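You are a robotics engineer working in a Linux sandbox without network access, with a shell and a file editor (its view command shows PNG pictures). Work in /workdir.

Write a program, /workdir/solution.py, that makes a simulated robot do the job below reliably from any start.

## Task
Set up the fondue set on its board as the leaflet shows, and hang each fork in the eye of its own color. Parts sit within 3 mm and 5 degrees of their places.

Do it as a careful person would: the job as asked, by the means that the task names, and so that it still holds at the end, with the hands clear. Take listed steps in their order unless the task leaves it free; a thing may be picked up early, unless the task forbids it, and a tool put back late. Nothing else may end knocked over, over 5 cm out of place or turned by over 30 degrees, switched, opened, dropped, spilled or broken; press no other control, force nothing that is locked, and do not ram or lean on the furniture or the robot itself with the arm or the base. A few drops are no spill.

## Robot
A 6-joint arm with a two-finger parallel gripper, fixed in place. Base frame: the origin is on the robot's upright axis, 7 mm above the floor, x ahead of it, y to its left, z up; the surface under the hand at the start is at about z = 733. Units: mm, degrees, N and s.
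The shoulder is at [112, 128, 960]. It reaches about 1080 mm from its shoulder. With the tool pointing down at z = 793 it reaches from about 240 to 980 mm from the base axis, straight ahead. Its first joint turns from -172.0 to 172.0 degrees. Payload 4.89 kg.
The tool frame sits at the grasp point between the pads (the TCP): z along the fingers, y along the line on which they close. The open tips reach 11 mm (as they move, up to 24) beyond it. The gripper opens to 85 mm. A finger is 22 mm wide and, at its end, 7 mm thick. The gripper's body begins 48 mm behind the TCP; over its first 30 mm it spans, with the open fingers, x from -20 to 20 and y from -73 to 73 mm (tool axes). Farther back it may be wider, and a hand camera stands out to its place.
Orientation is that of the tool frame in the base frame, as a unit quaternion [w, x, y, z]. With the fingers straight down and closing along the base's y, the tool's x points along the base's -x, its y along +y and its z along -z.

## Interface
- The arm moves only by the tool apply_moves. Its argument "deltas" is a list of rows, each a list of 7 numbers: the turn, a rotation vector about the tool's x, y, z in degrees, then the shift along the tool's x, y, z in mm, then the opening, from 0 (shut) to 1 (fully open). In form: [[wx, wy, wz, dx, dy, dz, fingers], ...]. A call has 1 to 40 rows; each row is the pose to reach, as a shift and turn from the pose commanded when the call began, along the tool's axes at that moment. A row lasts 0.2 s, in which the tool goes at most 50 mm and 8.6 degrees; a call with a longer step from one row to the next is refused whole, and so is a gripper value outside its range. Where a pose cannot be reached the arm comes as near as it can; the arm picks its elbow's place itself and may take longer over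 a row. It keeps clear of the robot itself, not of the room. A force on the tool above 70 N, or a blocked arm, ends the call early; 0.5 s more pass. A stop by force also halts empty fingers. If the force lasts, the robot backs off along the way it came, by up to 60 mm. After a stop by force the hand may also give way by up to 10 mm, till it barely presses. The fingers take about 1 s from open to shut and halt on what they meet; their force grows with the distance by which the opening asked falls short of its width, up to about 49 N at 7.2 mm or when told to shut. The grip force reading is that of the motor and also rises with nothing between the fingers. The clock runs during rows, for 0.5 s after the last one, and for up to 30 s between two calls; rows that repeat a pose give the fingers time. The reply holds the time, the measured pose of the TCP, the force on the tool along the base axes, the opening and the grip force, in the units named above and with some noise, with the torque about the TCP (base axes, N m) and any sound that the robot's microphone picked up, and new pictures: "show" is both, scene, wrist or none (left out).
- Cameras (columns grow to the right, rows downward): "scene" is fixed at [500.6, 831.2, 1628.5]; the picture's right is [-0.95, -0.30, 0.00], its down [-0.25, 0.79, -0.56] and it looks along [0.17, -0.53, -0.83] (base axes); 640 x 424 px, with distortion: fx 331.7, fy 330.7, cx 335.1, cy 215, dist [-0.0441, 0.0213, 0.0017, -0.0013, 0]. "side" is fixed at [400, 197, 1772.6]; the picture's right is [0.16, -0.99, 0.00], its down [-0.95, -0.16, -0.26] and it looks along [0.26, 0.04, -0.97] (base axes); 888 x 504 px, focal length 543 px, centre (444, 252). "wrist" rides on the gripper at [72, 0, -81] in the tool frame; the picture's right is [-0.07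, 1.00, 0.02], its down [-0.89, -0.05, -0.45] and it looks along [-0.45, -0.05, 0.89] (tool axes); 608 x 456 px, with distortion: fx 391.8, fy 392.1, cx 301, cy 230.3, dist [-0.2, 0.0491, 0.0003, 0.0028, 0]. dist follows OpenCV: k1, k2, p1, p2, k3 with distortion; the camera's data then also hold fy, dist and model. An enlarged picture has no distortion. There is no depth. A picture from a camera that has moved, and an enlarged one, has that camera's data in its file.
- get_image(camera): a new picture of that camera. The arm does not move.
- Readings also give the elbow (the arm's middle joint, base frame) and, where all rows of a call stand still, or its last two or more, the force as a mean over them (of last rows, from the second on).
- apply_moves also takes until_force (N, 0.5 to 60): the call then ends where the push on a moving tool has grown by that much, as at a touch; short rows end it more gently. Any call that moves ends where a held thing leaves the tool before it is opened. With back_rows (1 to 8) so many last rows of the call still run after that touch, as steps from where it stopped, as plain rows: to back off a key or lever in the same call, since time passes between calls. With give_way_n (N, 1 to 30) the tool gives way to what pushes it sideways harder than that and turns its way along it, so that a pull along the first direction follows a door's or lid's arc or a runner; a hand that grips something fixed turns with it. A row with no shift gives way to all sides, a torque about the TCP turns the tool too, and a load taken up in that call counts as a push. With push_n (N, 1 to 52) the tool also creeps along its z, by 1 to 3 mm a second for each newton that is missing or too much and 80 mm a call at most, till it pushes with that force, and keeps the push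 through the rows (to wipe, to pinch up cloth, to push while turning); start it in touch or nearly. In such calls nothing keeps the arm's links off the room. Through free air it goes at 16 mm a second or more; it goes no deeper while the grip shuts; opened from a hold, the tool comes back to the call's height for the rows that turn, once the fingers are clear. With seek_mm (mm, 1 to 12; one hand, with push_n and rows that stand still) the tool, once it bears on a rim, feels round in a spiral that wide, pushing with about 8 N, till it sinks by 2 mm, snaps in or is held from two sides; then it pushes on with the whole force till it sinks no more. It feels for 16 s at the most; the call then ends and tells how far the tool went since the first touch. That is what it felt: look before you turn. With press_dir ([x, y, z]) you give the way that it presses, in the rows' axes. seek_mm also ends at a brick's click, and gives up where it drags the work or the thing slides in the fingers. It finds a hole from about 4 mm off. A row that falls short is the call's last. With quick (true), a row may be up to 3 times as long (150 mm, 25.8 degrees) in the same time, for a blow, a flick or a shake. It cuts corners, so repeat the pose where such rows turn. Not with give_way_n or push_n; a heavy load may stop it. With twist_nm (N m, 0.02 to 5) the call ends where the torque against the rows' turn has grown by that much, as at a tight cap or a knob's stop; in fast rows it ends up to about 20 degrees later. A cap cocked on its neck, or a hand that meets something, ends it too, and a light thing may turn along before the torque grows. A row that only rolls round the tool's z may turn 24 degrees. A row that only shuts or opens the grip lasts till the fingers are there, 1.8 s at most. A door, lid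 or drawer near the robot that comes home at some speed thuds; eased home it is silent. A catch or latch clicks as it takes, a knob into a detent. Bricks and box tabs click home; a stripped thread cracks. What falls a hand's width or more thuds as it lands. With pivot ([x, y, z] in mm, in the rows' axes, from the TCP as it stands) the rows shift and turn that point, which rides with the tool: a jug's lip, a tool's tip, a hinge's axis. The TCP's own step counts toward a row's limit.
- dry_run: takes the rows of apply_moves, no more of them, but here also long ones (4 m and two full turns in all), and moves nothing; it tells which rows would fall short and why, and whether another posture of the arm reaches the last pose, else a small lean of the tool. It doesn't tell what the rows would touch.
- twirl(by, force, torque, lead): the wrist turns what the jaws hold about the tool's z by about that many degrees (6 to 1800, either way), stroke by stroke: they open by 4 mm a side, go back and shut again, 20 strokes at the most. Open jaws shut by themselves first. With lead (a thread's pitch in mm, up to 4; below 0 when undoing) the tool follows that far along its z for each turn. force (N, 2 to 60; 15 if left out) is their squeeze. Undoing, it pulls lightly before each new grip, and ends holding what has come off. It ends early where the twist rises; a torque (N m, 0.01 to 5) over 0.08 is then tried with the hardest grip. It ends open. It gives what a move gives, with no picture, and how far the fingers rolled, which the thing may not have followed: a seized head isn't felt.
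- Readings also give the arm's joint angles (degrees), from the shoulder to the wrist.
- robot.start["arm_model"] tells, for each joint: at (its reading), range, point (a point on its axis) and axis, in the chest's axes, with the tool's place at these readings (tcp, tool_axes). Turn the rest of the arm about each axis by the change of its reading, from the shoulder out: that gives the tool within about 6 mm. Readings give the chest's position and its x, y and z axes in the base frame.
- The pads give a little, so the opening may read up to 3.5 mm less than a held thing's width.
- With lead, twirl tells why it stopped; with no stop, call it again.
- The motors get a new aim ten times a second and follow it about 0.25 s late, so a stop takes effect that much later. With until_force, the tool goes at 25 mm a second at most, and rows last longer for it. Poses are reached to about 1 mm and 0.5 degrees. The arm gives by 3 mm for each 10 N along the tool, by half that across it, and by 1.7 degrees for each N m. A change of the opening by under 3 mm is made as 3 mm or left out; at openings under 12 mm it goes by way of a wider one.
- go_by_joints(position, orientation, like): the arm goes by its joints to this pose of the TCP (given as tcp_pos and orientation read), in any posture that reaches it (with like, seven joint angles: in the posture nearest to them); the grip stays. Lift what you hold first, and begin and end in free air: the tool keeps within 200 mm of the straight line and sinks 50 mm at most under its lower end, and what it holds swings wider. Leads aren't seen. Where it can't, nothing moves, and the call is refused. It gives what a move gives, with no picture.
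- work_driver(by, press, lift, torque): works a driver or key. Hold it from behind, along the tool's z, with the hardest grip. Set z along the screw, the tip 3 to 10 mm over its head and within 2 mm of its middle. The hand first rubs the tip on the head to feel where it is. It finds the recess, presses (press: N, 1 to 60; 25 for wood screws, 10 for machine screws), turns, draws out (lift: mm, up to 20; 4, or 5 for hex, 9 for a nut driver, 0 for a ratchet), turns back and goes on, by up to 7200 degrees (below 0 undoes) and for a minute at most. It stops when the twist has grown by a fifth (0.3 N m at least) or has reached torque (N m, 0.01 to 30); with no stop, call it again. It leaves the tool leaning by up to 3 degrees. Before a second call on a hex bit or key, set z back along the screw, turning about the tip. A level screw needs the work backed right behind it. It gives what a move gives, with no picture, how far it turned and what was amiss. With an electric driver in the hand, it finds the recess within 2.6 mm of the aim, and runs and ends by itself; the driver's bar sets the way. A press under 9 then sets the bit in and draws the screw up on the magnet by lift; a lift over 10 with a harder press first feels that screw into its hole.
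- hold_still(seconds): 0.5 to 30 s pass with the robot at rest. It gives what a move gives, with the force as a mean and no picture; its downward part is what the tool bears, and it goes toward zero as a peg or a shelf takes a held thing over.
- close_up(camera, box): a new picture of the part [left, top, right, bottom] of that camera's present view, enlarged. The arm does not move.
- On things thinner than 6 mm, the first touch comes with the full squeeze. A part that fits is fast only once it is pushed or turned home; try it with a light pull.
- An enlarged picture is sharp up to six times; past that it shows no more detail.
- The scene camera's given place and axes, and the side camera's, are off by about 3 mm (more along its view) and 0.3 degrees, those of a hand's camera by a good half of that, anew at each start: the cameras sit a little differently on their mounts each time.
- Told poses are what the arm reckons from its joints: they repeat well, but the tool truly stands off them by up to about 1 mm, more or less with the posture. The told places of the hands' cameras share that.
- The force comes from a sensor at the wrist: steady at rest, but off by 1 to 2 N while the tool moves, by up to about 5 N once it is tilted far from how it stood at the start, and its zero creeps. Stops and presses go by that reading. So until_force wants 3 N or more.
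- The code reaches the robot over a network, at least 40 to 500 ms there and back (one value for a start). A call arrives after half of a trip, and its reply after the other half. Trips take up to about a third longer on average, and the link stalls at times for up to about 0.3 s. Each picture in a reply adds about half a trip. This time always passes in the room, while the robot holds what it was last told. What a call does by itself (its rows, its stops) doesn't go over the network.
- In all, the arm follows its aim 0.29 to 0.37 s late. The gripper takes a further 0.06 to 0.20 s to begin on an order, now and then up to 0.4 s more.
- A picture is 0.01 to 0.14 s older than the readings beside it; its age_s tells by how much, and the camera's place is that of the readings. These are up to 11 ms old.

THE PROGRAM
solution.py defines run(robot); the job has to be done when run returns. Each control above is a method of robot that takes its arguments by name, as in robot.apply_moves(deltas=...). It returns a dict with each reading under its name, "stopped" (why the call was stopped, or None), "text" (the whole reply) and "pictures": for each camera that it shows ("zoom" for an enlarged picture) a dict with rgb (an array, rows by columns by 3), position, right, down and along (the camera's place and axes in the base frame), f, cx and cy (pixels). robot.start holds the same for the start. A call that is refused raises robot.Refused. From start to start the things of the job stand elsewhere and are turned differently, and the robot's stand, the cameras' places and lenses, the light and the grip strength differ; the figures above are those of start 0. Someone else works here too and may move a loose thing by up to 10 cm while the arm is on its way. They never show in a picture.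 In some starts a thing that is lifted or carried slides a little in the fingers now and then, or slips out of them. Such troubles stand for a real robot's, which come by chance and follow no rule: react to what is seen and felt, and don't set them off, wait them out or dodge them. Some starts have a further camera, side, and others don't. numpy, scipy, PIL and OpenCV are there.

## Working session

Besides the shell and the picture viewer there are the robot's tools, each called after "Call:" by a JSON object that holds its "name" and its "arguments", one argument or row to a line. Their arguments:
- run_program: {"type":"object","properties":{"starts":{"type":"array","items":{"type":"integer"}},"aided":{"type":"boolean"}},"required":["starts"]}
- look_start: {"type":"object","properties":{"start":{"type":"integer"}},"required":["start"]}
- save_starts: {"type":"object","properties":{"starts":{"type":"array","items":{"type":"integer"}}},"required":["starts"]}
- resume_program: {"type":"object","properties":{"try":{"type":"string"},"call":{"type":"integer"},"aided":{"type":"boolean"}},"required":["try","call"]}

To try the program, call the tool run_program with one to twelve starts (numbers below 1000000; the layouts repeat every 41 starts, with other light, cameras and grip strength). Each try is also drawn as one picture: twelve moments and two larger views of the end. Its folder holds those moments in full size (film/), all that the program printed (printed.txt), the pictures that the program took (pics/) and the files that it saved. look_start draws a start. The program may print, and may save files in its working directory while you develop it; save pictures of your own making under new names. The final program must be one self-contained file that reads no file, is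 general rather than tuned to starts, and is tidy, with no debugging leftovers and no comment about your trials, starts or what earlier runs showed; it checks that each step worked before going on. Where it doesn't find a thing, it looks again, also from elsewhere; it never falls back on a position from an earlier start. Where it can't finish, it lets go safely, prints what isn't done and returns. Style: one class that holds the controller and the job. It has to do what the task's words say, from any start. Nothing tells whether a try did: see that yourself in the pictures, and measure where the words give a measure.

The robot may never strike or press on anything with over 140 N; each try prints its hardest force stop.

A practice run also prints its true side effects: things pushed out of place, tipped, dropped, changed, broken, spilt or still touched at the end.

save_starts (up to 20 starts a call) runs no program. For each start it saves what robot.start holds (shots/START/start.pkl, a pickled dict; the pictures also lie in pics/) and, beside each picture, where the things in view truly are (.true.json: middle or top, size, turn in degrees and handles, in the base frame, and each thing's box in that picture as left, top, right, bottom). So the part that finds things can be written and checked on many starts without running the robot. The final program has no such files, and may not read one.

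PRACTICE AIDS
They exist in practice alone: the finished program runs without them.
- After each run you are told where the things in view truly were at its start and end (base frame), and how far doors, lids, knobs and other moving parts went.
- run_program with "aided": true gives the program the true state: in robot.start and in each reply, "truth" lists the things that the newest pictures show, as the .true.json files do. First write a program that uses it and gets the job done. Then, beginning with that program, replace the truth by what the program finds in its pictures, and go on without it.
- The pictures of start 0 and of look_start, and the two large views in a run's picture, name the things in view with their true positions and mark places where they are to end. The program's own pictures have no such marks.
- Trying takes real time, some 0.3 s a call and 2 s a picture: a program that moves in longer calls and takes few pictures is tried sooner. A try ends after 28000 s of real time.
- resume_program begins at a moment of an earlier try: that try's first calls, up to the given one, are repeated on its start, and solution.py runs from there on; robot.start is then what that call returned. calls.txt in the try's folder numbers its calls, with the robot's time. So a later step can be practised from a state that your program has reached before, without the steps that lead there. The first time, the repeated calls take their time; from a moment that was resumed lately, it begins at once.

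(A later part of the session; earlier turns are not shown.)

```bash
cd /workdir; cat src/6_plan.py src/7_look.py
```

```text
    # ------------------------------------------------------------------ room for the hand

    @staticmethod
    def thinned(points, spacing):
        """The highest of the points in each cell of a grid."""
        points = points[np.argsort(-points[:, 2])]
        cells = (points // spacing).astype(np.int64) @ (1, 1 << 14, 1 << 28)
        return points[np.unique(cells, return_index=True)[1]]

    @classmethod
    def surface(cls, shape, spacing=2):
        patches = []
        for a, b, c, d in shape.corners[shape.faces]:
            lengths = np.linalg.norm([[b - a, c - d], [d - a, c - b]], axis=2).max(1)
            across, along = (lengths / spacing + 2).astype(int)
            patches.extend(np.linspace(np.linspace(a, b, across), np.linspace(d, c, across), along))
        return cls.thinned(np.concatenate(patches), spacing)

    def all_surfaces(self):
        """Points on each kind of thing, and on what may lie under a fork on its rest."""
        def slab(x, y, width, depth, low, high):
            return self.block([(width / 2, depth / 2, z) for z in (low, high)], None,
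                              self.pose((x, y, 0)))

        roof = [[(x, y, z) for y, z in ((-6, 0), (140, 254), (205, 0))] for x in (-206, 206)]
        surfaces = {kind: self.surface(shape) for kind, shape in self.shapes.items()}
        surfaces["board"] = self.surface(self.joined(
            self.shapes["board"], slab(0, 0, 250, 180, 8, 16), slab(98, 0, 16, 154, 108, 115)))
        surfaces["rest"] = self.surface(self.joined(
            slab(0, 0, 80, 140, 0, 5), slab(0, -54, 80, 40, 0, 15), slab(0, 35, 80, 46, 0, 20)))
        surfaces["slot"] = self.surface(slab(0, 0, 60, 44, -5, 17))
        surfaces["leaflet"] = self.surface(
            self.loft([[(-206, 110, 80)] * 3, *roof, [(206, 110, 80)] * 3], None), 8)
        return surfaces

    def bedding(self, part):
        """The piece of the rack or rest, if any, that a part lies in, as (kind, pose)."""
        if self.holder(part.kind, part.pose):
            return [("slot", part.pose)]
        if (part.kind.endswith("fork") and abs(part.pose[2, 2]) < 0.3 and not part.fallen
                and part.pose[2, 3] > self.table + 11):
            return [("rest", self.pose((*part.pose[:2, 3], self.table),
                                       (self.heading(part.pose[:3, 2]) + 90) * Z))]
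        return []

    def obstacles(self, near=None, without=None):
        """Points on all that stands on the table, closely spaced around one place."""
        things = [] if self.board is None else [("board", self.board), *self.emptied]
        for part in self.known(without):
            things += [(part.kind, part.pose), *self.bedding(part)]
        points = np.concatenate([self.scenery] + [self.apply(pose, self.surfaces[kind] * self.scale)
                                                  for kind, pose in things])
        close = points[:0] if near is None else points[np.linalg.norm(points - near, axis=1) < 85]
        return np.r_[self.thinned(points, 8), close]

    MARGINS = np.array([1, 1, 2, 3] * 2 + [2, 3, 3] + [6] * 4)     # least room for each block (mm)

    def distances(self, frame, blocks, points):
        """How far each block, given by its corners in a frame, is from the points and the table."""
        lowest = np.array([self.apply(frame, block)[:, 2].min() for block in blocks])
        local = self.apply(self.inverse(frame), points).astype(np.float32)
        result = lowest - self.table
        for i, block in enumerate(blocks):
            near = local[points[:, 2] > lowest[i] - (100 if len(block) == 1 else 25)]
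            outside = near - np.clip(near, block.min(0), block.max(0))
            result[i] = min(result[i], np.einsum("ij,ij->i", outside, outside).min(initial=1e6) ** .5)
        return result

    def room(self, pose, gap, points):
        """The free room around the fingers, palm, camera, wrist and forearm at a pose."""
        x, y, z = self.mount[:3, 3]
        corners = self.skeleton(self.joints(pose, bend=0))[1]
        knots = self.apply(self.inverse(pose), [*corners[3:], 0.3 * corners[2] + 0.7 * corners[3]])
        room = self.distances(pose, [
            *self.finger_blocks(gap), self.box_corners((-40, 40), (-45, 45), (-200, -78)),
            self.box_corners((-57, x + 23), (y - 22, y + 22), (-125, max(z + 5, -76))),
            *knots[:, None]], points)
        room[-4:] -= (70, 70, 70, 50)
        return room

    def route(self, goal, level, inward):
        """Poses that lead across by the joints, on a level and in a curve, to above the goal."""
        def on_level(pose, inward=0):
            shift = (level - pose[2, 3]) * Z - inward * self.direction(self.bearing(pose[:3, 3]))
            pose = self.drawn_in(self.shifted(pose, shift))
            return None if pose is None else self.joints(pose, bend=0)

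        first, last = on_level(self.aim), on_level(goal)
        if first is None or last is None:
            return None
        middle = on_level(self.skeleton((first + last) / 2)[0], inward)
        bulge = 0 if middle is None else 4 * middle - 2 * (first + last)
        for count in itertools.count(2, 3):
            poses = [self.skeleton(first + (last - first) * share + bulge * share * (1 - share))[0]
                     for share in np.linspace(0, 1, count)]
            steps = np.linalg.norm([self.step(a, b) for a, b in zip(poses, poses[1:])], axis=2)
            if np.all(steps < (7.5, 35 if self.held else 45)):
                reachable = all(self.joints(pose, bend=4) is not None for pose in poses)
                return poses if reachable else None

    def travel(self, goal):
        """Goes up, across and down to a pose, as low as there is room for the hand and its load."""
        points = self.obstacles(without=self.held)

        def room(pose):
            least = self.room(pose, max(self.gap, self.opening), points).min()
            if self.held:
                load = self.shapes[self.held.kind].corners * self.scale
                least = min(least, self.distances(pose @ self.grip, [load], points)[0])
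            return least

        def climb(end, level):
            heights = np.linspace(0, level - end[2, 3], int((level - end[2, 3]) / 25) + 2)
            poses = [self.drawn_in(self.shifted(end, height * Z)) for height in heights[1:]]
            return [end] + [pose for pose in poses if pose is not None]

        lowest, ways = max(self.aim[2, 3], goal[2, 3]), []
        for level, inward in itertools.product(np.arange(lowest, max(lowest + 1, self.table + 420),
                                                         35), (0, 120)):
            poses = self.route(goal, level, inward)
            if poses:
                ways.append((min(map(room, poses)), level, poses))
                if ways[-1][0] > 22:
                    break
        least, level, poses = max(ways, key=lambda way: way[0], default=(0, 0, None))
        if least < 3:
            raise RuntimeError("there is no free way for the arm")
        stopped = self.follow(climb(self.aim, level)[1:] + poses + climb(goal, level)[::-1])
        if stopped:
            raise RuntimeError(stopped)

    # ------------------------------------------------------------------ choosing a grip

    def holds(self, part):
        """Ways to hold a part: (cost, frame on top of what is gripped, its width, depths of grip).

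        The fingers close along the frame's y.
        """
        around, quarters = range(0, 360, 15), range(0, 360, 90)
        fork, upright = part.kind.endswith("fork"), abs(part.pose[2, 2]) > 0.7
        if part.kind in ("cup", "cover", "lid"):
            top, width, depths = {"cup": (28, 54, (13, 10, 7)), "cover": (17, 54, (8.5,)),
                                  "lid": (39, 25.8, (17, 13))}[part.kind]
            holds = [(0, self.pose(top * Z, a * Z), width, depths) for a in around]
        elif part.kind in ("ring", "pot"):
            top, radius, depths = {"ring": (16, 52, (12,)), "pot": (62, 59.2, (24,))}[part.kind]
            holds = [(0, self.pose(radius * self.direction(a) + top * Z, (a + side) * Z), 5, depths)
                     for a in around for side in (90, -90)]
        elif upright and fork:
            holds = [(0, self.pose(57 * Z, a * Z), 13, (20, 14)) for a in quarters]
        elif upright:
            holds = [(0, self.pose(80 * Z, a * Z), 24, (30, 22)) if a % 180 else
                     (30, self.pose(80 * Z, a * Z), 6, (30, 22)) for a in quarters]
        else:
            up = max(quarters, key=lambda a: part.pose[2, :3] @ self.direction(a))
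            half, width = (6.5, 13) if fork else (3, 24) if up % 180 else (12, 6)
            holds = [(2 * rank, self.pose(half * self.direction(up) + z * Z, up * Z, 90 * Y, a * Z),
                      width, (15.5, 11.6, 6.8) if fork else (2 * half - 1.4,))
                     for rank, z in enumerate((25, 32, 19, 40) if fork else (60, 50))
                     for a in (0, 180)]
        return [(cost, part.pose @ self.sized(frame), width * self.scale,
                 np.multiply(depths, self.scale)) for cost, frame, width, depths in holds]

    def grips(self, part, goal):
        """All the poses in which the hand might take a part to a goal, the handiest first."""
        down = -part.pose[:3, :3] @ goal[2, :3]         # the direction that is to point down
        slant = 0.6 * self.angle(down, -Z)
        pad = self.box_corners(np.linspace(-11, 11, 12), (0,), np.linspace(-36, 0, 19))
        grips = []
        for cost, frame, width, depths in self.holds(part):
            for tilt, (rank, depth) in itertools.product(range(-50, 51, 5), enumerate(depths)):
                hand = self.hand_pose((0, 0, 0), 0, tilt)
                points = self.apply(hand, pad + self.tip_reach(width) * Z)
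                top = points[:, 2].min() + depth
                hand[:3, 3] = -points[points[:, 2] < top, 0].mean(), 0, -top
                pick = frame @ hand
                lean = self.angle(pick[:3, 2], down)
                grips += [Record(pick=pick, width=width, gap=width + slack,
                                 cost=cost + 4 * rank ** 2 + 0.6 * abs(lean - slant) + extra)
                          for slack, extra in ((14, 0), (8, 3), (4, 8))
                          if width + slack > 12 and lean < 82]
        return sorted(grips, key=lambda grip: grip.cost)

    def effort(self, pose, gap, points, rise):
        """How awkward it is to come down to a pose from so high above; infinite if it can't be."""
        angles, above = self.joints(pose), self.joints(self.shifted(pose, rise * Z))
        if angles is None or above is None or abs(angles[5]) > 168:
            return np.inf
        room = np.min(self.room(pose, gap, points) / self.MARGINS)
        if room < 0.8:
            return np.inf
        return (max(60 / room - 15, 0) + abs(angles[5]) / 15
                + 0.7 * max(28 - min(angles[2], above[2]), 0) + max(abs(angles[4] - 90) - 60, 0))

    def plan(self, part, goals, rise, limit=np.inf):
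        """The best grip with which to bring a part to one of the goals, given as (cost, pose)."""
        points = (self.obstacles(self.middle(part)),
                  self.obstacles(self.middle(part, goals[0][1]), part))
        known = {}

        def effort(end, pose, gap):
            key = (end, round(gap), *(pose[:3] * 20).round().astype(int).flat)
            if key not in known:
                known[key] = self.effort(pose, gap, points[end], max(rise * end, self.HOVER))
            return known[key]

        best = None
        for grip in self.grips(part, goals[0][1]):
            if grip.cost + goals[0][0] >= limit:
                break
            taken = grip.cost + effort(0, grip.pick, grip.gap)
            hand = self.inverse(part.pose) @ grip.pick
            for cost, goal in goals:
                if taken + cost < limit:
                    total = taken + cost + effort(1, goal @ hand, grip.gap)
                    if total < limit:
                        best, limit, grip.goal, grip.total = grip, total, goal, total
        return best

    # ------------------------------------------------------------------ looking around

    def sized(self, pose):
        """A pose within the set, brought from the nominal size to the true one."""
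        return self.shifted(pose, pose[:3, 3] * (self.scale - 1))

    def middle(self, part, pose=None):
        corners = self.body(part.kind, part.pose if pose is None else pose)[1]
        return (corners.min(0) + corners.max(0)) / 2

    def known(self, *without):
        return [part for part in self.parts
                if part.pose is not None and not any(part is other for other in without)]

    def bodies(self, *without):
        """The shapes of the board and of the parts whose places are known."""
        return [self.body("board", self.board),
                *(self.body(part.kind, part.pose) for part in self.known(*without))]

    def look(self, points, margin, swings, height=270, slant=18):
        """Views of some points by the hand's camera, from several sides."""
        views, self.opening = [], self.FULL_GAP
        for swing in swings:
            self.travel(self.viewpoint(np.mean(points, 0), swing, height, slant))
            views.append(self.close_up(points, margin))
        return views

    def board_guesses(self):
        """Rough poses of the board: from the fixed cameras, then from a sweep of the hand's."""
        ahead = self.arm.base + 600 * X
        for camera in self.fixed:
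            yield self.spot_board(self.picture(camera), ahead, 900)
        start = self.bearing(self.aim[:3, 3])
        for swing in (0, 25, 50, -20):
            spot = self.arm.base + 480 * self.direction(start + swing)
            self.travel(self.hand_pose((*spot[:2], self.table + 420), start + swing))
            yield self.spot_board(self.picture(), ahead, 900)

    def find_board(self):
        """Finds the board and reads the colours of its eyes; returns the views of it."""
        for guess in filter(None, self.board_guesses()):
            views = self.look(self.body("board", guess.pose)[1], 25, (-70, 70, 0), 270, 20)
            rough = self.spot_board(views[-1], guess.pose[:3, 3], 130)
            if rough is None:
                continue
            fit = self.fit_sized(views, "board", rough.pose, rough.size, (8, 8, 10, 2, 0.03),
                                 (10, 6, 4, 2, 1, 0.7), (2, 0.2))
            if min(fit.supports) > 0.6:
                self.board, self.scale, self.table = fit.pose, fit.size, fit.pose[2, 3]
                self.colours = self.read_eyes(views)
                self.shapes["board"] = self.board_shape(self.colours)
                return views
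        raise LookupError("the board was not found")

    def calibrate(self, views):
        """Measures the board and the table's height, and how the hand's camera is mounted."""
        def refit(trim):
            fit = self.fit_sized(views, "board", self.board, self.scale, (8, 8, 10, 2, 0.03),
                                 (8, 5, 3, 2, 1, 0.7), trim)
            self.board, self.scale, self.table = fit.pose, fit.size, fit.pose[2, 3]
            remount(fit.trim)

        def remount(change):
            self.trim["wrist"] = self.trim["wrist"] @ change
            for view in views:
                view.pose = view.pose @ change

        refit((2, 0.2))
        bare = Record(**vars(views[-1]))
        bare.usable = np.ones_like(bare.usable)
        pads = self.fit_sized([bare], "pads", bare.tool, 1, np.zeros(5), (8, 6, 4, 2, 1), (4, 0))
        if pads.support > 0.7:                  # only the fingers tell the camera's height
            along = self.mount[2, :3]
            remount(self.pose(along * (along @ pads.trim[:3, 3])))
            refit((0, 0.1))

    def overview(self):
        """Views of the whole work area from high above."""
        centre = self.board[:3, 3]
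        frame = self.pose(centre + 380 * Z, self.bearing(centre) * Z)
        views, self.opening = [], self.FULL_GAP
        for x, y, tilt in ((50, -230, -5), (50, 20, -5), (50, 270, -5), (-190, 270, -12),
                           (-190, 20, -12), (-190, -230, -12)):
            pose = self.drawn_in(frame @ self.hand_pose((x, y, 0), y / 20, tilt))
            if pose is not None:
                self.travel(pose)
                views.append(self.picture())
        return views

    def survey(self, views):
        """Notes where the leaflet, the loose parts and other tall things stand."""
        self.overviews, wide = views, views + [self.picture(camera) for camera in self.fixed]
        self.leaflet = self.spot_leaflet(wide) or self.leaflet
        for part in self.parts:
            part.pose = part.pose if part.placed else None
        for kind in self.SEARCH_ORDER:
            self.identify(kind, views, self.board[:3, 3], 620)
        self.footing += [self.body(part.kind, part.pose)[1].mean(0) for part in self.known()]
        self.footing += list(self.apply(self.board, self.box_corners((-110, 110), (-80, 80), (0,))))
        self.scenery = self.tall_things(wide)
        if self.leaflet:
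            self.footing += list(self.apply(self.leaflet.pose, [180 * X, -180 * X]))
            self.scenery = np.r_[self.scenery, self.apply(
                self.leaflet.pose, self.surfaces["leaflet"] * self.leaflet.size)]

    def align_fixed_cameras(self):
        """Corrects the fixed cameras' poses on the board; those that see it badly are left out."""
        for camera in list(self.fixed):
            view = self.close_up(self.body("board", self.board)[1], 25, camera)
            fit = self.fit_sized([view], "board", self.board, self.scale, np.zeros(5),
                                 (18, 12, 8, 4, 2, 1), (4, 0.35))
            self.trim[camera] = fit.trim
            if fit.support < 0.6:
                self.fixed.remove(camera)

    def stand_back(self):
        bearing = self.bearing(self.board[:3, 3])
        spot = self.arm.base + 330 * self.direction(bearing)
        self.travel(self.hand_pose((*spot[:2], self.table + 330), bearing))

    def tall_things(self, views):
        """Points on tall coloured things that are no parts of the set."""
        steps = np.arange(-750, 750, 7)
        spots = self.board[:3, 3] + self.box_corners(steps, steps, (0,))
        seen = hits = 0
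        for view, height in itertools.product(views, (45, 70, 95)):
            pixels = self.project(view, spots + height * Z)
            usable = self.sample(view.usable, pixels).astype(int)
            seen = seen + usable
            hits = hits + usable * (self.sample(self.tone_map(view, "vivid"), pixels) > 0.05)
        spots = spots[(seen >= 8) & (hits > 0.7 * seen)]
        known = [(part.pose, 75) for part in self.parts
                 if part.kind in ("pot", "lid") and part.pose is not None]
        for pose, radius in known + [(self.board, 150)]:
            spots = spots[np.linalg.norm(spots - pose[:3, 3], axis=1) > radius]
        column = self.box_corners((-6, 6), (-6, 6), range(20, 125, 8))
        return (spots[:, None] + column).reshape(-1, 3)

    def rests(self, kind, fallen):
        """The ways in which a kind of part may lie, each with the play that its pose then has."""
        if kind.endswith("fork"):
            rests = [(self.pose(20.5 * Z, 90 * X), (5, 5, 2, 3, 0, 8)),
                     (self.pose(6.5 * Z, 90 * X), (5, 5, 3, 5, 0, 8))]
        elif kind == "leg":
            rests = [(self.pose(5 * Z), (5, 5, 0, 0.3, 0, 12)),
                     (self.pose(3 * Z, 90 * X), (5, 5, 1, 3, 1, 10)),
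                     (self.pose(19 * Z, 90 * X), (5, 5, 3, 6, 3, 10))]
        else:
            turn = 0 if kind in self.ROUND else 8
            rests = [(self.pose(), (5, 5, 0, 0, 0, turn)),
                     (self.pose(16 * Z), (5, 5, 4, 6, 6, turn))]
        return [(self.sized(rest), play) for rest, play in (rests if fallen else rests[:1])]

    def identify(self, kind, views, centre, radius, least=0.25):
        """Renews the poses of the loose parts of a kind around a place; returns those seen.

        At least so large a share of a part's outline has to show in the views.
        """
        def apart(part, point):
            return 15 if part.pose is None else np.linalg.norm((part.pose[:3, 3] - point)[:2])

        loose = [part for part in self.parts
                 if part.kind == kind and not part.placed and apart(part, centre) < radius]
        if not loose:
            return []
        others, fallen = self.bodies(*loose), any(part.fallen for part in loose)
        fits = [fit for rest, play in self.rests(kind, fallen)
                for fit in self.detect(views, kind, self.scan(views, kind, rest, centre, radius),
                                       play, others)
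                if fit.support > least and fit.score > 0.37 * least]
        seen = []
        for fit in sorted(fits, key=lambda fit: -fit.score):
            decoy = views is self.overviews and any(
                np.linalg.norm((fit.pose - pose)[:3, 3]) < 10 for pose in self.decoys)
            if loose and not decoy and self.vacant(loose, fit.pose, fallen):
                loose.sort(key=lambda part: apart(part, fit.pose[:3, 3]))
                seen.append(loose.pop(0))
                seen[-1].pose = fit.pose
        return seen

    def vacant(self, parts, pose, fallen):
        """Whether one of some like parts could be at a pose, given where the other things are."""
        kind, middle = parts[0].kind, self.middle(parts[0], pose)
        on_board = np.all(np.abs(self.apply(self.inverse(self.board), middle)[:2]) < (125, 90))
        if on_board and not fallen:
            return False
        radius = {"pot": 60, "lid": 55, "ring": 58, "cup": 30, "cover": 30}
        return all(np.linalg.norm((middle - self.middle(other))[:2])
                   > max(radius.get(other.kind, 17), radius.get(kind, 17))
                   for other in self.known(*parts) if other.kind == kind or not fallen)
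```

```bash
cd /workdir; cat src/2_cam.py src/3_shapes.py src/4_fit.py
```

```text
    # ------------------------------------------------------------------ cameras

    @staticmethod
    def camera_pose(picture):
        result = np.eye(4)
        axes = np.array([picture[key] for key in ("right", "down", "along")], float)
        result[:3, :3] = Rotation.from_matrix(axes.T).as_matrix()
        result[:3, 3] = picture["position"]
        return result

    @staticmethod
    def lens(picture):
        return np.array([[picture["f"], 0, picture["cx"]],
                         [0, picture.get("fy", picture["f"]), picture["cy"]], [0, 0, 1.0]])

    def view_of(self, camera, picture):
        """A picture freed of distortion, with its camera and the pixels that the robot hides."""
        rgb, lens = np.ascontiguousarray(picture["rgb"], np.uint8), self.lens(picture)
        usable = np.ones(rgb.shape[:2], np.uint8)
        if picture.get("dist") is not None:
            maps = cv2.initUndistortRectifyMap(lens, np.array(picture["dist"], float), None, lens,
                                               rgb.shape[1::-1], cv2.CV_32FC1)
            rgb = cv2.remap(rgb, *maps, cv2.INTER_CUBIC)
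            usable = cv2.remap(usable, *maps, cv2.INTER_NEAREST)
        told = self.camera_pose(picture)
        tool = told @ self.inverse(self.mount) if camera == "wrist" else self.tool
        view = Record(camera=camera, rgb=rgb, lens=lens, told=told, tool=tool, usable=usable,
                      pose=told @ self.trim[camera], maps={})
        self.mask_robot(view)
        return view

    def picture(self, camera="wrist"):
        return self.view_of(camera, self.robot.get_image(camera=camera)["pictures"][camera])

    def close_up(self, points, margin, camera="wrist"):
        """An enlarged view that holds the points and a margin (mm) around them."""
        picture = self.robot.start["pictures"][camera]
        place = self.tool @ self.mount if camera == "wrist" else self.camera_pose(picture)
        local = self.apply(self.inverse(place @ self.trim[camera]), np.reshape(points, (-1, 3)))
        depth = np.maximum(local[:, 2:], 20)
        rays = np.c_[np.clip(local[:, :2] / depth, -1.1, 1.1), np.ones(len(local))]
        pixels = cv2.projectPoints(rays, np.zeros(3), np.zeros(3), self.lens(picture),
                                   np.array(picture.get("dist", np.zeros(5)), float))[0][:, 0]
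        size = np.array(picture["rgb"].shape[1::-1], float)
        border = margin * picture["f"] / depth
        low = np.clip((pixels - border).min(0), 0, size)
        high = np.clip((pixels + border).max(0), 0, size)
        half = size / 2 * np.clip(np.max((high - low) / size), 1 / 6, 1)
        if half[0] > 0.43 * size[0]:
            return self.picture(camera)
        middle = np.clip((low + high) / 2, half, size - half)
        reply = self.robot.close_up(camera=camera, box=np.r_[middle - half, middle + half].tolist())
        return self.view_of(camera, reply["pictures"]["zoom"])

    @staticmethod
    def project(view, points, pose=None):
        pose = view.pose if pose is None else pose
        local = (np.asarray(points, float) - pose[:3, 3]) @ pose[:3, :3]
        flat = local[..., :2] / np.maximum(local[..., 2:], 5)
        return flat * view.lens[[0, 1], [0, 1]] + view.lens[:2, 2]

    @staticmethod
    def on_level(view, pixels, height):
        """Where the rays through these pixels meet a level plane."""
        flat = (np.asarray(pixels, float) - view.lens[:2, 2]) / view.lens[[0, 1], [0, 1]]
        rays = flat @ view.pose[:3, :2].T + view.pose[:3, 2]
        return view.pose[:3, 3] + rays * (height - view.pose[2, 3]) / np.minimum(rays[..., 2:], -.05)

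    @staticmethod
    def pixel_size(view, point):
        return abs((point - view.pose[:3, 3]) @ view.pose[:3, 2]) / view.lens[0, 0]

    @staticmethod
    def sample(image, pixels):
        """The image's values at the pixels, and zero outside it."""
        flat = np.asarray(pixels, np.float32).reshape(-1, 2)
        grid = np.pad(flat, ((0, 512 - len(flat) % 512), (0, 0))).reshape(-1, 512, 2)
        values = cv2.remap(image, grid, None, cv2.INTER_LINEAR).reshape(-1, *image.shape[2:])
        return values[:len(flat)].reshape(np.shape(pixels)[:-1] + image.shape[2:])

    @staticmethod
    def box_corners(*spans):
        return np.array(list(itertools.product(*spans)), float)

    def finger_blocks(self, gap):
        """Convex blocks round the pads, fingers, links and palm, as corners in the tool's frame."""
        tip, inner = self.tip_reach(gap), gap / 2
        knuckle = self.box_corners((-19, 19), (inner, inner + 32), (tip - 56, tip - 42))
        blocks = [self.box_corners((-11, 11), (inner, inner + 7.5), (tip - 38, tip)),
                  self.box_corners((-8, 8), (inner + 7, inner + 15), (tip - 38, tip - 6.5)),
                  self.box_corners((-19, 19), (inner, inner + 15), (tip - 56, tip - 37)),
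                  np.r_[knuckle, self.box_corners((-19, 19), (6, 68), (-70,))]]
        palm = self.box_corners((-19, 19), (-30, 30), (-70, -48))
        return [block * (1, side, 1) for block in blocks for side in (1, -1)] + [palm]

    def mask_robot(self, view):
        blocks = [self.apply(view.tool, block) for block in self.finger_blocks(self.gap)]
        hidden = np.zeros_like(view.usable)
        for block in blocks:
            hull = cv2.convexHull(self.project(view, block).round().astype(np.int32))
            cv2.fillConvexPoly(hidden, hull, 1)
            cv2.polylines(hidden, [hull], True, 1,
                          int(min(3 / self.pixel_size(view, view.tool[:3, 3]), 80)) + 2)
        if view.camera != "wrist":
            chain = np.r_[self.skeleton(self.angles)[1],
                          self.apply(view.tool, [-105 * Z, self.mount[:3, 3] - 15 * Z])]
            for a, b, radius in zip(chain, chain[1:], (75, 75, 60, 62, 62, 48, 30)):
                for point in np.linspace(a, b, 12):
                    if (point - view.pose[:3, 3]) @ view.pose[:3, 2] > 100:
                        cv2.circle(hidden, self.project(view, point).astype(int).tolist(),
                                   int(radius / self.pixel_size(view, point)), 1, -1)
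        view.usable[hidden > 0] = 0

    def viewpoint(self, target, swing=0, height=270, slant=14):
        """A pose, so high over the table, from which the hand's camera sees the target."""
        heading = self.bearing(target) + swing
        for tilt in range(0, 50, 5):
            pose = self.hand_pose((0, 0, self.table + height), heading, tilt)
            eye = self.apply(pose, self.mount[:3, 3])
            back = (eye[2] - target[2]) * np.tan(np.radians(tilt + slant))
            pose[:2, 3] = (target - back * self.direction(heading) - eye)[:2]
            if self.joints(pose, bend=25) is not None:
                return pose
        if abs(swing) > 10:
            return self.viewpoint(target, swing * 0.7, height, slant)
        spot = self.arm.base + 600 * self.direction(heading)
        return self.hand_pose((*spot[:2], self.table + height), heading)

    # ------------------------------------------------------------------ shapes

    HUES = {"red": (358, 24, 0.22), "yellow": (46, 17, 0.42), "green": (125, 55, 0.27),
            "blue": (222, 40, 0.2), "wood": (24, 22, 0.3)}    # hue, its spread, least saturation
    TONES = (None, "dark", "steel", "vivid", *HUES)

    @classmethod
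    def loft(cls, rings, tone, creases=()):
        """A surface of quads through rings of corners; creases are rings that show as lines."""
        count, around = np.shape(rings)[:2]
        index = np.arange(count * around).reshape(count, around)
        onward = np.roll(index, -1, 1)
        faces = np.stack([index[:-1], onward[:-1], onward[1:], index[1:]], -1).reshape(-1, 4)
        level = np.stack([index[1:-1], onward[1:-1], index[1:-1], index[:-2]], -1).reshape(-1, 4)
        upright = np.stack([onward[:-1], onward[1:], index[:-1], onward[:-1]], -1).reshape(-1, 4)
        return Record(corners=np.reshape(rings, (-1, 3)), faces=faces, edges=np.r_[level, upright],
                      tones=np.full(len(faces), cls.TONES.index(tone)),
                      creases=np.r_[np.isin(level[:, 0] // around, creases),
                                    np.zeros(len(upright), bool)])

    @classmethod
    def lathe(cls, profile, tone, at=np.eye(4), sides=48, creases=()):
        """A round body from its (radius, height) profile."""
        circle = cls.direction(np.arange(sides) * 360 / sides)
        return cls.loft([cls.apply(at, r * circle + z * Z) for r, z in profile], tone, creases)

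    @classmethod
    def block(cls, profile, tone, at=np.eye(4)):
        """A square body from its (half length, half width, height) profile."""
        square = np.array([(1, 1, 1), (-1, 1, 1), (-1, -1, 1), (1, -1, 1)])
        profile = [(0, 0, profile[0][2]), *profile, (0, 0, profile[-1][2])]
        return cls.loft([cls.apply(at, square * ring) for ring in profile], tone)

    @staticmethod
    def joined(*pieces):
        corners = np.cumsum([0] + [len(piece.corners) for piece in pieces])
        faces = np.cumsum([0] + [len(piece.faces) for piece in pieces])
        return Record(
            corners=np.concatenate([piece.corners for piece in pieces]),
            faces=np.concatenate([piece.faces + c for piece, c in zip(pieces, corners)]),
            edges=np.concatenate([piece.edges + (c, c, f, f)
                                  for piece, c, f in zip(pieces, corners, faces)]),
            tones=np.concatenate([piece.tones for piece in pieces]),
            creases=np.concatenate([piece.creases for piece in pieces]))

    COLOURS = ("blue", "green", "yellow", "red")
    SEAT = np.array([-40.0, 0, 0])          # the burner's axis, on the board
    SOCKETS = (90, 210, 330)                # directions of the legs' sockets from that axis
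    EYES = [np.array([98.0, y, 116]) for y in (54, 18, -18, -54)]

    @classmethod
    def socket(cls, angle, height):
        return cls.pose(cls.SEAT + 52 * cls.direction(angle) + height * Z, angle * Z)

    @classmethod
    def board_shape(cls, eye_colours):
        seat = [(29, 16), (32, 16), (32, 22.3), (28.8, 22.3), (27.75, 20.8), (27.75, 16), (29, 16)]
        eye = [(8, -10), (13, -10), (13, 0), (6.5, 0), (5.2, -1.3), (5.2, -10), (8, -10)]
        return cls.joined(
            cls.lathe(seat, "dark", cls.pose(cls.SEAT)),
            *(cls.block([(15.35, 6.38, z) for z in (16, 26, 36)], "dark", cls.socket(angle, 0))
              for angle in cls.SOCKETS),
            *(cls.lathe(eye, colour, cls.pose(place), 24)
              for colour, place in zip(eye_colours, cls.EYES)),
            *(cls.block([(7.8, 3.8, z) for z in range(16, 117, 20)], "dark", cls.pose((98, y, 0)))
              for y in (-73, 73)))

    @classmethod
    def fork_shape(cls, colour):
        """A fork with its handle up; the origin is at the handle's shoulder."""
        shaft = [(0, -71), (1.45, -71), (1.45, -15), (4, -7), (4, 0), (0, 0)]
        tine = [(0, -93), (0.5, -93), (0.8, -76), (0, -76)]
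        return cls.joined(
            cls.block([(6.5, 6.5, 0), (6.5, 6.5, 27), (6.5, 6.5, 54), (4.5, 4.5, 57)], colour),
            cls.lathe(shaft, "steel", sides=12),
            *(cls.lathe(tine, "steel", cls.pose(x * X), 6) for x in (-2.6, 2.6)))

    @classmethod
    def leg_shape(cls):
        horn = [[(12, 2.9, z), (x, 2.9, z), (x, -2.9, z), (12, -2.9, z)]
                for x, z in ((2.8, 71.5), (2.8, 75), (6.2, 80))] + [[(9, 0, 80)] * 4]
        plate = [(11, 2, 0)] + [(12, 2.9, z) for z in np.linspace(1.5, 71.5, 8)]
        return cls.joined(cls.block(plate, "dark"), cls.loft(horn, "dark"),
                          cls.loft(np.multiply(horn, (-1, -1, 1)), "dark"))

    @classmethod
    def pads_shape(cls):
        """The rubber faces of the open fingers, in the tool's frame."""
        profile = [(half, 0.65, z) for half, z in ((11.2, -26.4), (11.2, -9), (11.2, 8.5),
                                                   (10.3, 10.6), (8.2, 11.45))]
        return cls.joined(*(cls.block(profile, "dark", cls.pose(y * Y)) for y in (43.65, -43.65)))

    @classmethod
    def all_shapes(cls):
        cup = [(0, 0), (25, 0), (27, 2), (27, 28), (25.2, 28), (24, 26.8), (24, 3), (0, 3)]
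        cover = [(0, 0), (21.8, 0), (23.3, 3), (23.3, 7), (27, 7), (27, 15.5), (25.5, 17), (0, 17)]
        ring = [(52, 0), (53, 0), (54, 1.5), (54, 16), (51.2, 16), (50, 14.5), (50, 1.5), (51, 0),
                (52, 0)]
        bowl = [(0, 0), (47, 0), (49.3, 5), (55, 5), (60.2, 14), (61.4, 60.5), (60.5, 62),
                (58.5, 62), (57.2, 60), (56, 12), (0, 10)]
        handle = [(0, 0), (7.8, 0), (10.5, 61.3), (7, 65), (0, 65)]
        lid = [(0, 0), (54, 0), (56.3, 7), (62, 7), (62, 9.5), (30, 15.5), (0, 17)]
        knob = [(0, 17), (7, 17), (7, 22.5), (12.9, 26.5), (12.9, 36.5), (10, 39), (0, 39)]
        sheet = cls.turn(60 * X)
        return {
            "board": cls.board_shape(["vivid"] * 4),
            "leaflet": cls.joined(
                cls.block([(46, 33, 0), (46, 33, 0.1)], "dark", sheet @ cls.pose((103, 48, 0))),
                cls.lathe([(0, 0), (18, 0), (18, 0.1), (0, 0.1)], "red",
                          sheet @ cls.pose((-106, 72, 0)), 16)),
            "cup": cls.lathe(cup, "steel", creases=(3, 5)),
            "cover": cls.lathe(cover, "dark"),
            "ring": cls.lathe(ring, "dark"),
            "pot": cls.joined(cls.lathe(bowl, "red"),
                              cls.lathe(handle, "red", cls.pose((60, 0, 44), 82 * Y), 16)),
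            "lid": cls.joined(cls.lathe(lid, "red"), cls.lathe(knob, "dark", sides=24)),
            "leg": cls.leg_shape(),
            "pads": cls.pads_shape(),
            "slot": cls.joined(*(cls.block([(18, 5, 0), (18, 5, 17)], "wood", cls.pose(y * Y))
                                 for y in (-8.5, 8.5))),
            **{f"{colour} fork": cls.fork_shape(colour) for colour in cls.COLOURS}}

    # ------------------------------------------------------------------ fitting shapes to views

    def tone_map(self, view, tone):
        """How well each pixel of a view matches a tone, from 0 to 1."""
        if tone not in view.maps:
            smooth = cv2.GaussianBlur(view.rgb.astype(np.float32), (0, 0), 0.8)
            hue, saturation, value = cv2.split(cv2.cvtColor(smooth, cv2.COLOR_RGB2HSV))
            level = max(float(np.percentile(value[::4, ::4], 65)), 40)
            if tone == "rgb":
                result = smooth / level
            elif tone == "vivid":
                result = np.max([self.tone_map(view, colour) for colour in self.COLOURS], 0)
            elif tone == "edge":
                slope = np.linalg.norm(np.gradient(smooth / level, axis=(0, 1)), axis=(0, 3))
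                width = int(2 * view.lens[0, 0] / abs(view.pose[2, 3] - self.table)) | 1
                result = np.clip(cv2.dilate(slope, np.ones((width, width))) / 0.05 - 0.3, 0, 1)
            elif tone in ("black", "dark", "light"):
                around = cv2.blur(cv2.dilate(cv2.blur(value, (5, 5)), np.ones((61, 61))), (61, 61))
                share = value / np.clip(around, 0.6 * level, 1.1 * level)
                none, full = {"black": (0.55, 0.38), "dark": (0.75, 0.5), "light": (0.55, 0.8)}[tone]
                result = (np.clip((share - none) / (full - none), 0, 1)
                          * np.clip((0.55 - saturation) / 0.2, 0, 1))
            else:
                middle, width, least = self.HUES[tone]
                result = (np.clip(3 - 3 * np.abs(self.wrapped(hue - middle)) / width, 0, 1)
                          * np.clip((saturation - least) / 0.15, 0, 1)
                          * np.clip((value * saturation / level - 0.08) / 0.08, 0, 1))
            view.maps[tone] = result.astype(np.float32)
        return view.maps[tone]

    def paint(self, view, camera, bodies):
        """A picture of the bodies, given as (shape, corners), with a number for each tone."""
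        polygons, depths, tones = [], [], []
        size = np.array(view.usable.shape[::-1])
        for shape, corners in bodies:
            flat = self.project(view, corners, camera)[shape.faces]
            local = self.apply(self.inverse(camera), corners)[shape.faces]
            shown = (self.facing(flat) & (local[..., 2].min(1) > 10)
                     & np.all((flat.max(1) > 0) & (flat.min(1) < size), 1))
            polygons.extend((flat[shown] * 16).round().astype(np.int32))
            depths.extend(np.linalg.norm(local[shown].mean(1), axis=1))
            tones.extend(shape.tones[shown].tolist())
        labels = np.zeros(view.usable.shape, np.uint8)
        for i in np.argsort(depths)[::-1]:
            cv2.fillConvexPoly(labels, polygons[i], tones[i], cv2.LINE_8, 4)
        return labels

    @staticmethod
    def facing(quads):
        a, b = quads[:, 2] - quads[:, 0], quads[:, 3] - quads[:, 1]
        return a[:, 0] * b[:, 1] - a[:, 1] * b[:, 0] < -1e-6

    def outline(self, view, camera, shape, corners, others):
        """Points along the visible outline of a shape, with their outward normals."""
        flat = self.project(view, corners, camera)
        front = self.facing(flat[shape.faces])
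        left, right = front[shape.edges[:, 2]], front[shape.edges[:, 3]]
        chosen = (left != right) | (shape.creases & left)
        ends = np.where(left[:, None], shape.edges[:, :2], shape.edges[:, 1::-1])[chosen]
        spans = flat[ends[:, 1]] - flat[ends[:, 0]]
        lengths = np.minimum(np.linalg.norm(spans, axis=1), 2000)
        total = np.cumsum(lengths)
        spacing = np.clip(lengths.sum() / 300, 1.5, 5)
        marks = np.arange(spacing / 2, lengths.sum() - 1e-3, spacing)
        edge = np.searchsorted(total, marks)
        share = (1 - (total[edge] - marks) / lengths[edge])[:, None]
        ends = ends[edge]
        pixels = self.project(view, corners[ends[:, 0]] * (1 - share)
                              + corners[ends[:, 1]] * share, camera)
        normals = spans[edge, ::-1] * (-1, 1) / np.linalg.norm(spans[edge], axis=1, keepdims=True)
        tones = shape.tones[shape.edges[chosen, 2]][edge]
        labels = self.paint(view, camera, [(shape, corners), *others])
        keep = self.sample(labels, (pixels - 1.2 * normals).round()) == tones
        for offset in (2, 3.5):
            keep &= (shape.creases[chosen][edge]
                     | (self.sample(labels, (pixels + offset * normals).round()) != tones))
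        for offset in (-4, 4):
            keep &= self.sample(view.usable, (pixels + offset * normals).round()) > 0
        return Record(ends=ends[keep], share=share[keep], pixels=pixels[keep],
                      normals=normals[keep], tones=tones[keep], spacing=spacing)

    def find_edges(self, view, line, reach):
        """For each point of an outline: how far off the picture's edge lies, and its strength."""
        steps = np.arange(-int(reach) - 4, int(reach) + 5)
        spots = line.pixels[:, None] + steps[:, None] * line.normals[:, None]
        along = line.normals[:, None, ::-1] * (1.2, -1.2)
        colours = sum(self.sample(self.tone_map(view, "rgb"), spots + side * along)
                      for side in (-1, 0, 1)) / 3
        slope = np.gradient(colours, axis=1)
        strength = np.linalg.norm(slope, axis=2)
        weight = np.ones_like(strength)
        for index in np.unique(line.tones):
            rows, tone = line.tones == index, self.TONES[index]
            if tone == "dark":
                strength[rows] = np.maximum(np.gradient(colours[rows].max(2), axis=1), 0) * 1.5
            elif tone != "steel":
                match = self.sample(self.tone_map(view, tone), spots[rows])
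                weight[rows] = np.clip(0.1 + np.roll(match, 2, 1)
                                       - 0.7 * np.roll(match, -3, 1), 0.02, 1)
        usable = ndimage.minimum_filter1d(self.sample(view.usable, spots.round()), 7, axis=1)
        before, after = np.roll(strength, 1, 1), np.roll(strength, -1, 1)
        peaks = (strength >= before) & (strength > after) & (np.abs(steps) <= reach) & (usable > 0)
        rated = strength * weight * peaks
        best = np.arange(len(spots)), np.argmax(np.sqrt(rated) * np.exp(-(steps / reach) ** 2), 1)
        curve = np.maximum(2 * strength[best] - before[best] - after[best], 1e-6)
        fraction = np.clip((after[best] - before[best]) / (2 * curve), -0.5, 0.5)
        return steps[best[1]] + fraction, rated[best]

    def adjust(self, views, shape, model, spread, reaches, others=()):
        """Finds the numbers with which a model's outline lies on the edges in the views.

        The model turns the numbers into the shape's corners and the cameras' poses. The numbers
        are expected within spread of zero, and edges are sought over the reaches (mm) in turn.
        """
        spread = np.asarray(spread, float)
        basis = np.diag(spread)[spread > 0]
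        state, normal = np.zeros(len(basis)), np.eye(len(basis))
        nothing = Record(values=0 * spread, doubt=spread, support=0.0, supports=[0.0] * len(views),
                         seen=[0.0] * len(views))

        def offsets(state):
            corners, cameras = model(state @ basis)
            return np.concatenate([
                np.sum((self.project(view, corners[line.ends[:, 0]] * (1 - line.share)
                                     + corners[line.ends[:, 1]] * line.share, camera)
                        - line.pixels) * line.normals, 1)
                for view, camera, line in zip(views, cameras, lines)])

        for reach in reaches:
            corners, cameras = model(state @ basis)
            lines = [self.outline(view, camera, shape, corners, others)
                     for view, camera in zip(views, cameras)]
            counts = [len(line.pixels) for line in lines]
            if sum(counts) < 12:
                return nothing
            sizes = [max(self.pixel_size(view, corners.mean(0)), 0.04) for view in views]
            found, strength = np.concatenate(
                [self.find_edges(view, line, np.clip(reach / size, 2.5, 60))
                 for view, line, size in zip(views, lines, sizes) if len(line.pixels)], axis=1)
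            size = np.repeat(sizes, counts)
            trust = (np.clip(strength / 0.05 - 0.1, 0, 1)       # a view's points err together
                     * np.minimum(30 / np.repeat(counts, counts), 1))
            probe = offsets(state)
            slopes = np.stack([offsets(state + 1e-3 * unit) - probe
                               for unit in np.eye(len(state))], 1) / 1e-3
            change = np.zeros_like(state)
            for slack in (1, 0.6, 0.4, 0.3, 0.25):
                misfit = found - slopes @ change
                weight = trust / (1 + (misfit / np.maximum(slack * reach / size, 0.7)) ** 2) ** 2
                weighted = slopes.T * weight / (1 + 0.15 / size) ** 2
                normal = weighted @ slopes + np.eye(len(state))
                change = np.linalg.solve(normal, weighted @ found - state)
            state = state + change
        good = (np.abs(found - slopes @ change) < 0.8 + 0.3 / size) & (strength > 0.02)
        return Record(values=state @ basis, support=good.mean(),
                      doubt=np.sqrt(np.diag(np.linalg.inv(normal))) @ basis,
                      supports=[part.mean() if len(part) else 0.0
                                for part in np.split(good, np.cumsum(counts)[:-1])],
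                      seen=[len(line.pixels) * line.spacing * size
                            for line, size in zip(lines, sizes)])

    def body(self, kind, pose):
        shape = self.shapes[kind]
        return shape, self.apply(pose, shape.corners * self.scale)

    def fit(self, views, kind, pose, spread, reaches, others=(), axes=None):
        """Refines a part's pose by shifts and turns, within spread, along the given axes."""
        if axes is None:
            axes = self.pose(pose[:3, 3])
        local = self.inverse(axes) @ pose

        def moved(values):
            return axes @ self.pose(values[:3], values[3:]) @ local

        def model(values):
            return self.body(kind, moved(values))[1], [view.pose for view in views]

        result = self.adjust(views, self.shapes[kind], model, spread, reaches, others)
        result.pose = moved(result.values)
        return result
```

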